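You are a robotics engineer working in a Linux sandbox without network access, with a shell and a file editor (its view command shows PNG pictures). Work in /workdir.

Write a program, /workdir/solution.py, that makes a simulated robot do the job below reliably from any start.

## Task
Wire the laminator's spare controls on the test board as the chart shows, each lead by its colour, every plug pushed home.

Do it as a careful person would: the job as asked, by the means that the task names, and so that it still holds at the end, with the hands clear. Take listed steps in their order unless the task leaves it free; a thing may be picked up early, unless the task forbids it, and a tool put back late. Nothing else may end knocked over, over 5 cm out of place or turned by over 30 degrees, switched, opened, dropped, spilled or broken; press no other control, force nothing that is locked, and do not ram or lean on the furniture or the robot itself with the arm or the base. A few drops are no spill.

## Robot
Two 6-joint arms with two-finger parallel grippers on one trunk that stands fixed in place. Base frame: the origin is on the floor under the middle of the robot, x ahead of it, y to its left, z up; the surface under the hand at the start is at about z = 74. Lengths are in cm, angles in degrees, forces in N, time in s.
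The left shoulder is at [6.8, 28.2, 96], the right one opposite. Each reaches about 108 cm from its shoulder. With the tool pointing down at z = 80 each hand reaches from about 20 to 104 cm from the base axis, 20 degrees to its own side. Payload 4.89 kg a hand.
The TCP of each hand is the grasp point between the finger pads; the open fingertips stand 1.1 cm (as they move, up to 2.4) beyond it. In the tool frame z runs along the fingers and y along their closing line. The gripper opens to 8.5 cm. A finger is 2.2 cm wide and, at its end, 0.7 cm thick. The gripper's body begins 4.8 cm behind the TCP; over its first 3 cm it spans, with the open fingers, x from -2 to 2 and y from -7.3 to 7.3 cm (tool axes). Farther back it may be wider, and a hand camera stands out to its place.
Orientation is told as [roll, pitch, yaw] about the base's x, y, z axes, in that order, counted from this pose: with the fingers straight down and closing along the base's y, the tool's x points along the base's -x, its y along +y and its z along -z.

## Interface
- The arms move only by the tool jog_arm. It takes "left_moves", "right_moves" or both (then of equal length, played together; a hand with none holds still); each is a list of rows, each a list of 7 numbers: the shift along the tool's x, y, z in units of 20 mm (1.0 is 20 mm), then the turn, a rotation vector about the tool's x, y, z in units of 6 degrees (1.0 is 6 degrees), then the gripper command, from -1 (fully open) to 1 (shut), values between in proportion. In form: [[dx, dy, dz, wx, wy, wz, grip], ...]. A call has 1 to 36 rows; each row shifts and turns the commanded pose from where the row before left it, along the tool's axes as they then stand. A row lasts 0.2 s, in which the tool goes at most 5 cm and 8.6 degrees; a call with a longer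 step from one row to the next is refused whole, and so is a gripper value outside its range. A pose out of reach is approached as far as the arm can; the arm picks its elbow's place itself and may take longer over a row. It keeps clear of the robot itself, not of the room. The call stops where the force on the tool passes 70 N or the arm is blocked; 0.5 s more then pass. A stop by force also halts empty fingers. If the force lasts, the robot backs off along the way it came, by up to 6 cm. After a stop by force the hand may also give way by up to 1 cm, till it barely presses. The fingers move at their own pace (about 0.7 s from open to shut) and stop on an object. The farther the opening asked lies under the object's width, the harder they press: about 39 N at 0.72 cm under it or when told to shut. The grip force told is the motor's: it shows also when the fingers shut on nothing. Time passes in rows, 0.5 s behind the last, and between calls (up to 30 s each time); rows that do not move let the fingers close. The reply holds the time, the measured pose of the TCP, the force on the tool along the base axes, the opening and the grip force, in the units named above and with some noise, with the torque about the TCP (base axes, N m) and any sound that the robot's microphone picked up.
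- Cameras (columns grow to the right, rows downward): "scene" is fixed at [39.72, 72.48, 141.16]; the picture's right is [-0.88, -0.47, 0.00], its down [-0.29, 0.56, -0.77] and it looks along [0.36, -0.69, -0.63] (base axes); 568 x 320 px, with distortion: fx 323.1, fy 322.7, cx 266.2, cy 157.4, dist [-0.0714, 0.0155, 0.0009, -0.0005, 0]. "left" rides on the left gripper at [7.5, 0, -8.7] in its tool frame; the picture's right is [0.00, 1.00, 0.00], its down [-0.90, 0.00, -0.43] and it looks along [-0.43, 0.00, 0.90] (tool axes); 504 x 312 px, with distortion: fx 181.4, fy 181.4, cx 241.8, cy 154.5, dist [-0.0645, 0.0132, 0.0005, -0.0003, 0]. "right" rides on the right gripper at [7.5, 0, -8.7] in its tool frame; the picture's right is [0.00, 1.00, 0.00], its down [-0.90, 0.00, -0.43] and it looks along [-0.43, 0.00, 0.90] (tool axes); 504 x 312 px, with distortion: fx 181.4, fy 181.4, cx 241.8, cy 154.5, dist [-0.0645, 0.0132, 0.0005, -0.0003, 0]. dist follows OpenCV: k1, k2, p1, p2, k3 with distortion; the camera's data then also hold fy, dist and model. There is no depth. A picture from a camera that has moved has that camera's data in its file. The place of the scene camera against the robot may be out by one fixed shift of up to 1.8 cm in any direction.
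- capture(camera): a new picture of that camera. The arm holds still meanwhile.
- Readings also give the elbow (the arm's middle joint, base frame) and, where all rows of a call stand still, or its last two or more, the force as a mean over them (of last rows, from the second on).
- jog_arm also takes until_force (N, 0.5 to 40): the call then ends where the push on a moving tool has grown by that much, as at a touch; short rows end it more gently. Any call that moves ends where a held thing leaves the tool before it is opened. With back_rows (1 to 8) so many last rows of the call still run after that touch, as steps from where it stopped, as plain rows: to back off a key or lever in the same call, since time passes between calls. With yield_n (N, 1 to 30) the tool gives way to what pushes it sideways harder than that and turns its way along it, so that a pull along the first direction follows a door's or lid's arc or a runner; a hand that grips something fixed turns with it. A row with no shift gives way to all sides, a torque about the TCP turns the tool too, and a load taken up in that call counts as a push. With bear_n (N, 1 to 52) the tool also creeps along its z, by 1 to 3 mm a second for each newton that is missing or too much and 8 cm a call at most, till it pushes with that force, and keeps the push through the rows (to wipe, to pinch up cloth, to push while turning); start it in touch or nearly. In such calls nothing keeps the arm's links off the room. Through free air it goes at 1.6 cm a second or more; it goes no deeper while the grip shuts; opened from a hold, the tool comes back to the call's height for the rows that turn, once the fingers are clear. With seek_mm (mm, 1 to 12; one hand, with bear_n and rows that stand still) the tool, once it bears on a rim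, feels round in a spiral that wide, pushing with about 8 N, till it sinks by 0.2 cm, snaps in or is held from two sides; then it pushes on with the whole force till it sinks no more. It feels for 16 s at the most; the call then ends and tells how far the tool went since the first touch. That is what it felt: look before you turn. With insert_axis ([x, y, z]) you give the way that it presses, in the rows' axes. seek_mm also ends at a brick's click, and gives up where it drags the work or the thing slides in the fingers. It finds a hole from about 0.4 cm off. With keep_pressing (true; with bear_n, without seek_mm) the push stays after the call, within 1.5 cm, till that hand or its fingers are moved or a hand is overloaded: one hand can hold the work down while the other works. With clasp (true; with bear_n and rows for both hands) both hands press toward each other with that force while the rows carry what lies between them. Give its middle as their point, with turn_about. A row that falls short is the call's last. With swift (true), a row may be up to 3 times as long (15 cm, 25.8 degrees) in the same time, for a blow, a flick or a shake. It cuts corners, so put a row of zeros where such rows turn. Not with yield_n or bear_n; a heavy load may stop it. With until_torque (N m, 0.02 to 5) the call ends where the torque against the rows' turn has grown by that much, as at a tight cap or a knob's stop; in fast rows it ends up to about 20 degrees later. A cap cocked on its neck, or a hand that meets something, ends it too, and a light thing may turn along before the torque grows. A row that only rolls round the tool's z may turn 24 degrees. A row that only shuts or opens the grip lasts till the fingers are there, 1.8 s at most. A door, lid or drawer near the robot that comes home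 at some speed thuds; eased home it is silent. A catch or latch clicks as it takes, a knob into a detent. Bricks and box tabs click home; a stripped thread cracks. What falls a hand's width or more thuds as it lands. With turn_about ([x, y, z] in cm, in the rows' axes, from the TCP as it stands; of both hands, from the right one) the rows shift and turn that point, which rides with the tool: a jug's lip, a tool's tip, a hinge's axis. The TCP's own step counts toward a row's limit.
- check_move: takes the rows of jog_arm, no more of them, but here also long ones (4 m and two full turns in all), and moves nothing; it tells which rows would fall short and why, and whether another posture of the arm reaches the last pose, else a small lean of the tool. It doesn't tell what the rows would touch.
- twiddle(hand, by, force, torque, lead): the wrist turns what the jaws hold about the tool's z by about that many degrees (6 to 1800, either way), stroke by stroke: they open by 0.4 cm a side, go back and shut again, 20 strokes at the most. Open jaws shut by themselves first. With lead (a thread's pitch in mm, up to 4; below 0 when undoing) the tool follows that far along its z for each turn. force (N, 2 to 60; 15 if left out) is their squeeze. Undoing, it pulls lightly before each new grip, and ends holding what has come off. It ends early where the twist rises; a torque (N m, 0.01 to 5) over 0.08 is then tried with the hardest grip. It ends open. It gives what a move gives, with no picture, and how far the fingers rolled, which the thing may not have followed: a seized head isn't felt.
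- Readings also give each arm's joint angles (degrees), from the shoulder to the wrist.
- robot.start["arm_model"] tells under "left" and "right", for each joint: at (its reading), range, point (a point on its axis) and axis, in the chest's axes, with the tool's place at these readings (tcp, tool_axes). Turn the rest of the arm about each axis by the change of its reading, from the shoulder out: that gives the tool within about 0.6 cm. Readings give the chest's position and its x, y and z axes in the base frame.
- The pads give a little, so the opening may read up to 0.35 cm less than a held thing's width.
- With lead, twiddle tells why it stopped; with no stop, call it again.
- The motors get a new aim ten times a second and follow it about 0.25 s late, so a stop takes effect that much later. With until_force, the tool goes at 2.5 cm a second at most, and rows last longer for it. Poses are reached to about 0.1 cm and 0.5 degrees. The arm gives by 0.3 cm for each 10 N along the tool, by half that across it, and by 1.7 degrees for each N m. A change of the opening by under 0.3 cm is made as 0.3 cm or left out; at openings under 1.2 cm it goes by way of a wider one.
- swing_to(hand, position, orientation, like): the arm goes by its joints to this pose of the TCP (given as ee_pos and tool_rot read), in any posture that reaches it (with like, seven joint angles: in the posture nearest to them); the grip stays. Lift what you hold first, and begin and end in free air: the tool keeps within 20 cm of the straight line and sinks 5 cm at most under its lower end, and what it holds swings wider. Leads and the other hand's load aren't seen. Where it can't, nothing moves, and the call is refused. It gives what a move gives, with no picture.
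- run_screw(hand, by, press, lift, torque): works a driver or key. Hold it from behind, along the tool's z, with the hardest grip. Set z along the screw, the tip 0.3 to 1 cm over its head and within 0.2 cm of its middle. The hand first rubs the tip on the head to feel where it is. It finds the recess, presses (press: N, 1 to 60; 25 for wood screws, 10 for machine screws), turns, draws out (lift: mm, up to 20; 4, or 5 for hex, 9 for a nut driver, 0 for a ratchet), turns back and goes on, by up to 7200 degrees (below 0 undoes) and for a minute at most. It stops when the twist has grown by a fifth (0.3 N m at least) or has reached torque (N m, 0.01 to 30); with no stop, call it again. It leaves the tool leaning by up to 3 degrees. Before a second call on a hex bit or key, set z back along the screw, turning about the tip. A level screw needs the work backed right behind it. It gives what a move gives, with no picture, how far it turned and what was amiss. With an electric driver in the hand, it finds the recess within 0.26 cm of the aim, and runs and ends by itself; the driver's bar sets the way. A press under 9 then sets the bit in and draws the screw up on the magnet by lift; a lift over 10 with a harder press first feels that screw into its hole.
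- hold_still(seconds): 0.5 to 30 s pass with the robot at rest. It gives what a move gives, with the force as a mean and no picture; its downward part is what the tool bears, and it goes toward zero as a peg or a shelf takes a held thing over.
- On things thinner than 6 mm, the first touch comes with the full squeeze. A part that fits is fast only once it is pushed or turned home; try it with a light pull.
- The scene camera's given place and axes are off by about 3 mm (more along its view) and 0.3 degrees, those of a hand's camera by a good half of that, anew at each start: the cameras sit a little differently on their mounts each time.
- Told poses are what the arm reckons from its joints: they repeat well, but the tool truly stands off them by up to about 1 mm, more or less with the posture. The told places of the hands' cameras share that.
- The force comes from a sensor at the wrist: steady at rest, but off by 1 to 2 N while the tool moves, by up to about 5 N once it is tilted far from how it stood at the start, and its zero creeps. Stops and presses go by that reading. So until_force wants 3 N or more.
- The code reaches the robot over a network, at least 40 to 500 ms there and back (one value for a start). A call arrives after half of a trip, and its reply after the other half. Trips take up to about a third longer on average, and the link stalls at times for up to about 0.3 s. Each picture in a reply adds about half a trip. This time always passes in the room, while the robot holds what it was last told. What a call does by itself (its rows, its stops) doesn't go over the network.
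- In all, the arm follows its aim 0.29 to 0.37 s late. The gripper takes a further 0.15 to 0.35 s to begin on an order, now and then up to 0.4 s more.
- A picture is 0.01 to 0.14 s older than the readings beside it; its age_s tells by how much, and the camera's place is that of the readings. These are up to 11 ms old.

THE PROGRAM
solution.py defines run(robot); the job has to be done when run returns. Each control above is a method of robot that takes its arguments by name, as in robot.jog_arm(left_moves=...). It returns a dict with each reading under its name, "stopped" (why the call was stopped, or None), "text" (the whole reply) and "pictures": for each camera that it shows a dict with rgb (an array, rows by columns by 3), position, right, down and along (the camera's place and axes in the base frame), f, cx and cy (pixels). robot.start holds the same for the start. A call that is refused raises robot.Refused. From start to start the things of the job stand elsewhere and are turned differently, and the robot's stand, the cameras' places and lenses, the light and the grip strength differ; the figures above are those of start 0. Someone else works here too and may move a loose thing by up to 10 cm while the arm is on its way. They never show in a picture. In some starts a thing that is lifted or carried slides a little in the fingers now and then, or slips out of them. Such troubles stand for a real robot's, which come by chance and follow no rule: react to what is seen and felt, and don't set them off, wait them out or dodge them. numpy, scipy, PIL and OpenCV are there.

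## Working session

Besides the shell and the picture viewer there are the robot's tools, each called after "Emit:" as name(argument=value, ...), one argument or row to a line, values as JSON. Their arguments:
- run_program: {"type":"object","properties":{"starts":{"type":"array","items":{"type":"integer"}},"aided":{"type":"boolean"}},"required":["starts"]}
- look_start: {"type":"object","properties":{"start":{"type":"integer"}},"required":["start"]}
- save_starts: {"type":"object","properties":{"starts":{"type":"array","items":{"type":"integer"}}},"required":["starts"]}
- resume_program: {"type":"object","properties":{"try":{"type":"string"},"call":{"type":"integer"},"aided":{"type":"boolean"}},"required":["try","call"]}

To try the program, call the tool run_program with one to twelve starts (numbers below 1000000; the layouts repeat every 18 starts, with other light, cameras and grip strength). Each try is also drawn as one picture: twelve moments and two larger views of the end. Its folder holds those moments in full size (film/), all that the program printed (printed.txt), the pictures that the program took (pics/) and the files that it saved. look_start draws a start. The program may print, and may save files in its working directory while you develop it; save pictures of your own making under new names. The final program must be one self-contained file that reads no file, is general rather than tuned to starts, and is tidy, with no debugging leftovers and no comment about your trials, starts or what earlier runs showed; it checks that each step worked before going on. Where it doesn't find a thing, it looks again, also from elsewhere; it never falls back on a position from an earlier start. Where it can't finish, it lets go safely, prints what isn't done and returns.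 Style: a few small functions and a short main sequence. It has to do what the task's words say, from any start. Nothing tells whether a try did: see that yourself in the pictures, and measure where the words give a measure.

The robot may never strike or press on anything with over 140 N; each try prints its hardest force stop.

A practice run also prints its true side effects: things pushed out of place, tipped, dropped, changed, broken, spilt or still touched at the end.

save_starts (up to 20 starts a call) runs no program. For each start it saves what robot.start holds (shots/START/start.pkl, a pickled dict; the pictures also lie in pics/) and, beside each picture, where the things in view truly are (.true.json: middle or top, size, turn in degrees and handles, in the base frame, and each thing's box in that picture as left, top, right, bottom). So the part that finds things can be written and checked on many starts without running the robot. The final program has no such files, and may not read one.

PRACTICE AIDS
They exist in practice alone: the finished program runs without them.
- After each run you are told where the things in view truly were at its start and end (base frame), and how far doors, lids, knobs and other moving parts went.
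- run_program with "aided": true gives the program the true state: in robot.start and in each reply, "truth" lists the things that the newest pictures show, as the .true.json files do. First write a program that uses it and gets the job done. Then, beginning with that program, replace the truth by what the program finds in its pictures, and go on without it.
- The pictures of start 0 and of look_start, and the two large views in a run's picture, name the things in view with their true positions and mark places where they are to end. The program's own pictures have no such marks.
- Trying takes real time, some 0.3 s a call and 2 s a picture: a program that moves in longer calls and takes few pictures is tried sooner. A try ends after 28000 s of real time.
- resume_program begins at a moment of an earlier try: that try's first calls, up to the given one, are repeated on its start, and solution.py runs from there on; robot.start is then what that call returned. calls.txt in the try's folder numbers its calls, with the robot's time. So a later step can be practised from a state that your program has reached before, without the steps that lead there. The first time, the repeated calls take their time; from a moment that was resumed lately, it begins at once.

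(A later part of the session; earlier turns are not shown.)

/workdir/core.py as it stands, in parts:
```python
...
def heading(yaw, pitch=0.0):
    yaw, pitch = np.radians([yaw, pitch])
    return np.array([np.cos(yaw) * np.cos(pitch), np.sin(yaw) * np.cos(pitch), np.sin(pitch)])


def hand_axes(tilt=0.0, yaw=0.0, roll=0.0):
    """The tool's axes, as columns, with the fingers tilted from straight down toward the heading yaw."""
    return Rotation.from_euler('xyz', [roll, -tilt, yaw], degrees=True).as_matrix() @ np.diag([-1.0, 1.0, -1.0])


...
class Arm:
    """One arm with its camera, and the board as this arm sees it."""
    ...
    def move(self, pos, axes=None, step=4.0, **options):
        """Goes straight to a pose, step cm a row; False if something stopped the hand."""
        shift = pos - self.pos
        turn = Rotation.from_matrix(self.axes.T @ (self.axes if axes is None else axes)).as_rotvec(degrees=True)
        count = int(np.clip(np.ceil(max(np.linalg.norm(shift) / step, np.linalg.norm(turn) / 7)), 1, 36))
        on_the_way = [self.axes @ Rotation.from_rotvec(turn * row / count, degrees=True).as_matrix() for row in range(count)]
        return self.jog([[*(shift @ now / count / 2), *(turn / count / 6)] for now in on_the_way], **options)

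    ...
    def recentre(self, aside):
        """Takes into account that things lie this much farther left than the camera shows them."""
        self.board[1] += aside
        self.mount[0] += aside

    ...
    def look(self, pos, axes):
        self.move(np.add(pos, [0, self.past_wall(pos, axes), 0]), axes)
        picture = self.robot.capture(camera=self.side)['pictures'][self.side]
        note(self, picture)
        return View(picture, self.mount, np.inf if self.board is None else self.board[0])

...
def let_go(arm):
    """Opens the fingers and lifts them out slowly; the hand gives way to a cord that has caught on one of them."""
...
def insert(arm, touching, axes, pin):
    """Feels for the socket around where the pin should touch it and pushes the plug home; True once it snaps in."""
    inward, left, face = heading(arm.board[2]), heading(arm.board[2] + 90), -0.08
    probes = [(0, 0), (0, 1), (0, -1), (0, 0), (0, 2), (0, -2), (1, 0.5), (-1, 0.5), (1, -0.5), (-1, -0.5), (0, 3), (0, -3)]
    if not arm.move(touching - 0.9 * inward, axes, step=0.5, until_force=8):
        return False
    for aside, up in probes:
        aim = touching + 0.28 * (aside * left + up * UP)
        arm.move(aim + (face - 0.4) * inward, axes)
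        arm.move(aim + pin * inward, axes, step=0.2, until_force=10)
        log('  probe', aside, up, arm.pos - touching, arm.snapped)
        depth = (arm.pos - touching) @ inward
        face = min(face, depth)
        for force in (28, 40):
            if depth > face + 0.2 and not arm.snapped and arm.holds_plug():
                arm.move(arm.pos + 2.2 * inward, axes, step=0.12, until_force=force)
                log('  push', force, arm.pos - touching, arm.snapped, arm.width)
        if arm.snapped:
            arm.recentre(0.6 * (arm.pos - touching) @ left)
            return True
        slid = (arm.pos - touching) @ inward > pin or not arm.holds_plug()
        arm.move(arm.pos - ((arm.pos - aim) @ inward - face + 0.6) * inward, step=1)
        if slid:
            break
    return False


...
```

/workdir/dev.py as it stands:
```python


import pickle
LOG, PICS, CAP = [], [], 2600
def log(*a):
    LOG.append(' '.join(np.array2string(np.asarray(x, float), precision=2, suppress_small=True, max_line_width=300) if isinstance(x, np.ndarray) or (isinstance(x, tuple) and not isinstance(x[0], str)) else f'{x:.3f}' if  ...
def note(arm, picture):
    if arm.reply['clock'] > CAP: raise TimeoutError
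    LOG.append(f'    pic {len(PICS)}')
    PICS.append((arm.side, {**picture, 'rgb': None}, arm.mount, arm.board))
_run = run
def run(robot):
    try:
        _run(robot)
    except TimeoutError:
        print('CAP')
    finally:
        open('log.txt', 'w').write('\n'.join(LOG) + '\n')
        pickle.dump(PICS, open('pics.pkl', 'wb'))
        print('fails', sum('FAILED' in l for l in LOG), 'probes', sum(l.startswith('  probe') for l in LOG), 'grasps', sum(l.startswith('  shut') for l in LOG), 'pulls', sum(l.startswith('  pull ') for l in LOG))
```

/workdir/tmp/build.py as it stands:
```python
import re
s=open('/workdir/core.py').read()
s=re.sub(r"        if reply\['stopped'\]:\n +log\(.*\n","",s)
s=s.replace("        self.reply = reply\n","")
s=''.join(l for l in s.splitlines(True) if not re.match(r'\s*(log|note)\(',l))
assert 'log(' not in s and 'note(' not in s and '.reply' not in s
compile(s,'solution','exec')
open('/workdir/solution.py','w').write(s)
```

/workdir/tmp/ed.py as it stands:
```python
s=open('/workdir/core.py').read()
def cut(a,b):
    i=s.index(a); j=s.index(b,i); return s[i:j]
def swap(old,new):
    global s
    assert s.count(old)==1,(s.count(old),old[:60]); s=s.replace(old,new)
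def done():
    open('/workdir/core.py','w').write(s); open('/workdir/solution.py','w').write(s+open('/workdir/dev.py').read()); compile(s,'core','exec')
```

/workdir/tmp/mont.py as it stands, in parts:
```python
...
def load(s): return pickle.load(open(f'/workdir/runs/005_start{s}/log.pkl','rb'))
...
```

View /workdir/tmp/a.png

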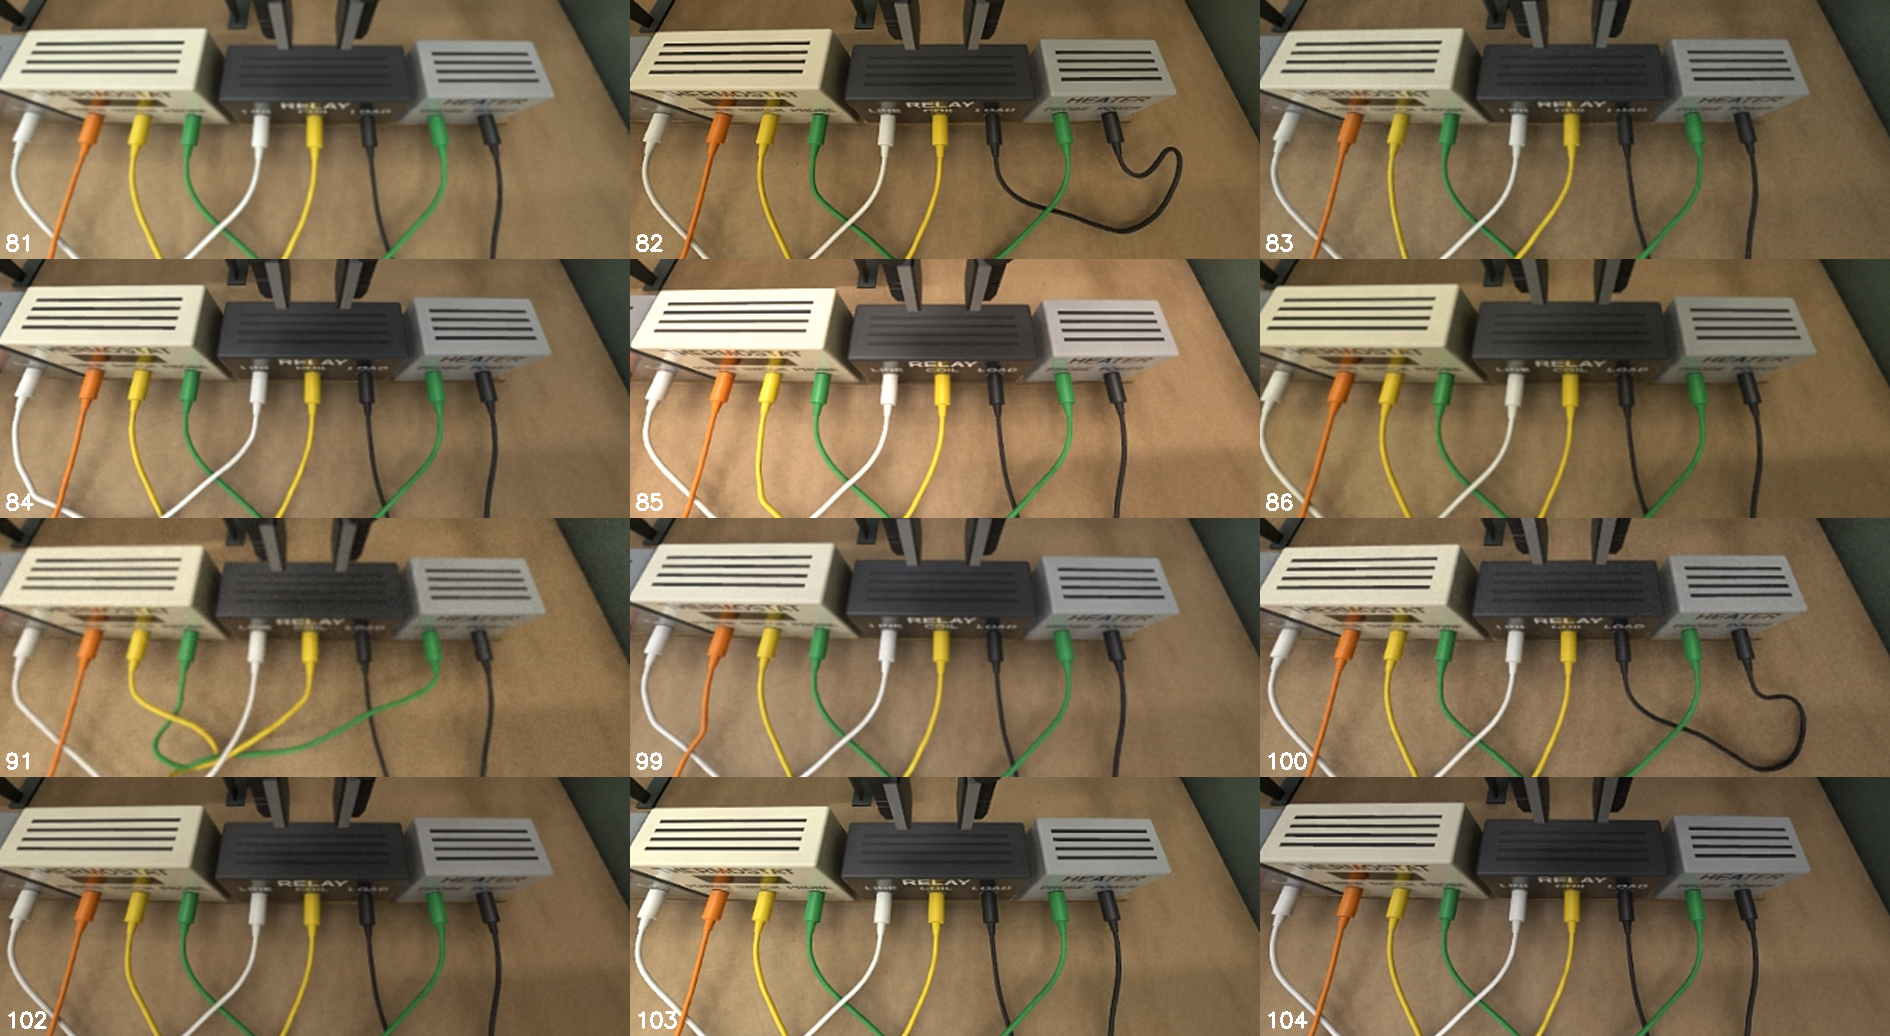

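View /workdir/tmp/b.png

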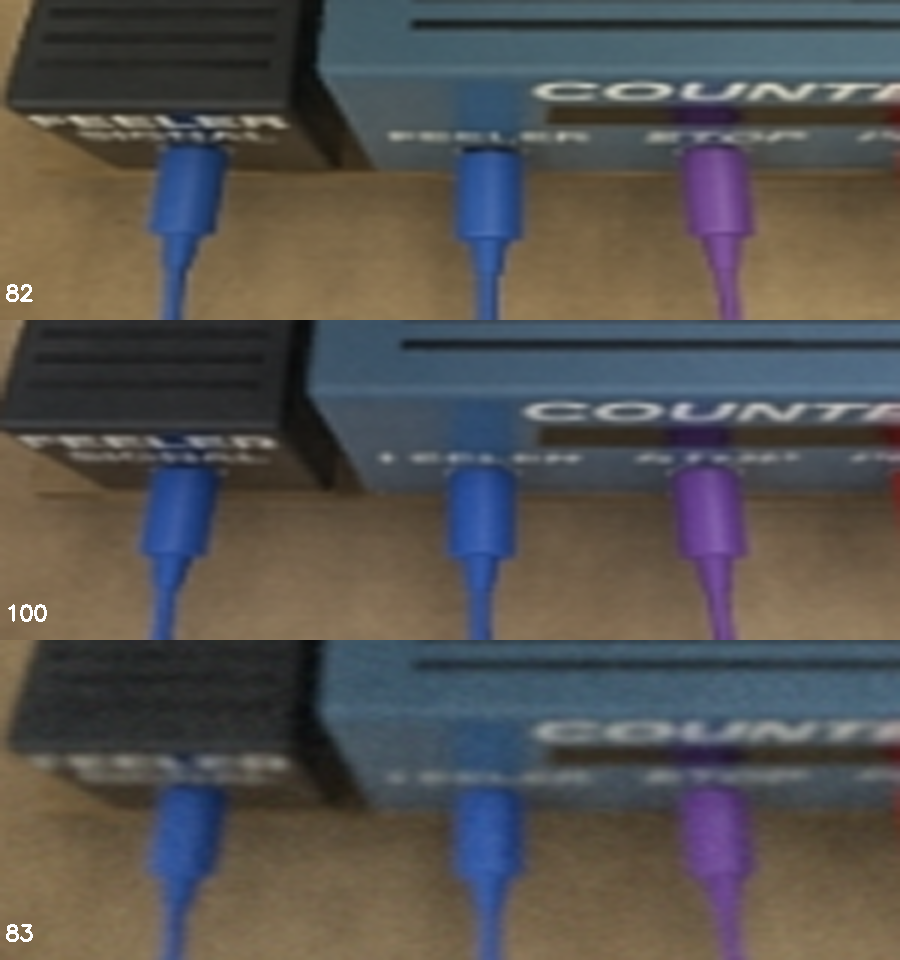

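```bash
cd /workdir/tmp && python - <<'E'
from ed import *
swap("""        if arm.snapped:
            arm.recentre(""","""        if arm.snapped:
            # The snap may come a little before the plug is home.
            arm.move(arm.pos + 1.5 * inward, axes, step=0.12, until_force=22)
            arm.recentre(""")
done()
E
cp ../core.py core_v8.py && python build.py && cd .. && cp solution.py tmp/final_v8.py && cat >> solution.py <<'E'


def run(robot):
    L = Arm(robot, 'left'); L.grip = 1.0
    print(L.pos, L.snapped, robot.start.get('text', '')[-400:])
    L.move(L.pos + 1.5 * heading(0), L.axes, step=0.12, until_force=22)
    print(L.pos, L.force, L.width)
    let_go(L)
    L.look(np.array([88, 35.3, 92.]), hand_axes())
E
```

```text
(no output)
```

Emit:
resume_program(
  try="021_start82",
  call=827,
)

```text
start 82: the program ran to its end; ended at 2027 s after 6 calls; force stops 0; side effects: none; picture: runs/022_start82/film.png
truly, at the start (base frame, cm): blue lead middle [70.0, 31.5, 74.3]; blue plug middle [80.6, 33.0, 74.7], turned -97.0 degrees; blue plug middle [79.9, 27.5, 74.7], turned -97.0 degrees; purple lead middle [61.4, 38.0, 74.2]; purple plug middle [71.0, 42.8, 74.7], turned -78.0 degrees; purple plug middle [72.1, 37.4, 74.7], turned -78.0 degrees; red lead middle [66.5, 4.8, 74.6]; red plug middle [74.6, 9.9, 74.8], turned 132.0 degrees; red plug middle [76.6, 5.8, 74.7], turned 90.0 degrees; orange lead middle [68.3, 15.5, 74.3]; orange plug middle [77.8, 19.9, 74.7], turned -81.0 degrees; orange plug middle [78.7, 14.3, 74.7], turned -81.0 degrees; white lead middle [59.8, -17.8, 74.1]; white plug middle [68.2, -11.5, 74.7], turned -69.0 degrees; white plug middle [70.3, -16.7, 74.7], turned -69.0 degrees;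 yellow lead middle [69.9, -3.6, 74.3]
truly, at the end (base frame, cm): blue lead middle [73.4, 40.2, 75.3]; blue plug middle [77.4, 53.1, 74.7], turned -39.0 degrees; blue plug middle [85.9, 35.3, 78.0], turned -90.0 degrees; purple lead middle [75.9, 24.8, 76.3]; purple plug middle [85.9, 30.5, 78.0], turned -90.0 degrees; purple plug middle [85.9, 19.3, 78.0], turned -90.0 degrees; red lead middle [76.2, 19.5, 76.3]; red plug middle [85.6, 12.9, 78.0], turned 91.0 degrees; red plug middle [85.6, 25.7, 78.0], turned 90.0 degrees; orange lead middle [75.9, 2.5, 76.0]; orange plug middle [85.6, 8.2, 78.0], turned -90.0 degrees; orange plug middle [85.6, -3.0, 78.0], turned -90.0 degrees; white lead middle [77.3, -7.8, 76.3]; white plug middle [85.6, 3.4, 77.9], turned -90.0 degrees; white plug middle [85.6, -19.0, 78.0], turned -91.0 degrees; yellow lead middle [76.4, -15.8, 76.0]
[84.75 35.25 80.07] True 0.01]
right_grip_width: 2.28
right_gripper_force: 0.0
right_joint angles: [-8.1, 6.5, 0.0, 98.5, 105.0, 89.9, -8.4]
right_elbow: [10.8, -42.02, 138.18]
left joints allow a turn about the tool's z of: [170.0, -180.0]
chest position: [-0.01, 0.01, 95.98]
chest axes: [[1.0, 0.0, 0.0002], [0.0, 1.0, 0.0], [-0.0002, 0.0, 1.0]]
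heard: snap
hardest press of base, trunk or arm so far: 75 N
stops so far: 1
[85.47 35.24 79.88] [-2.2, -0.5, 2.7] 1.39
```

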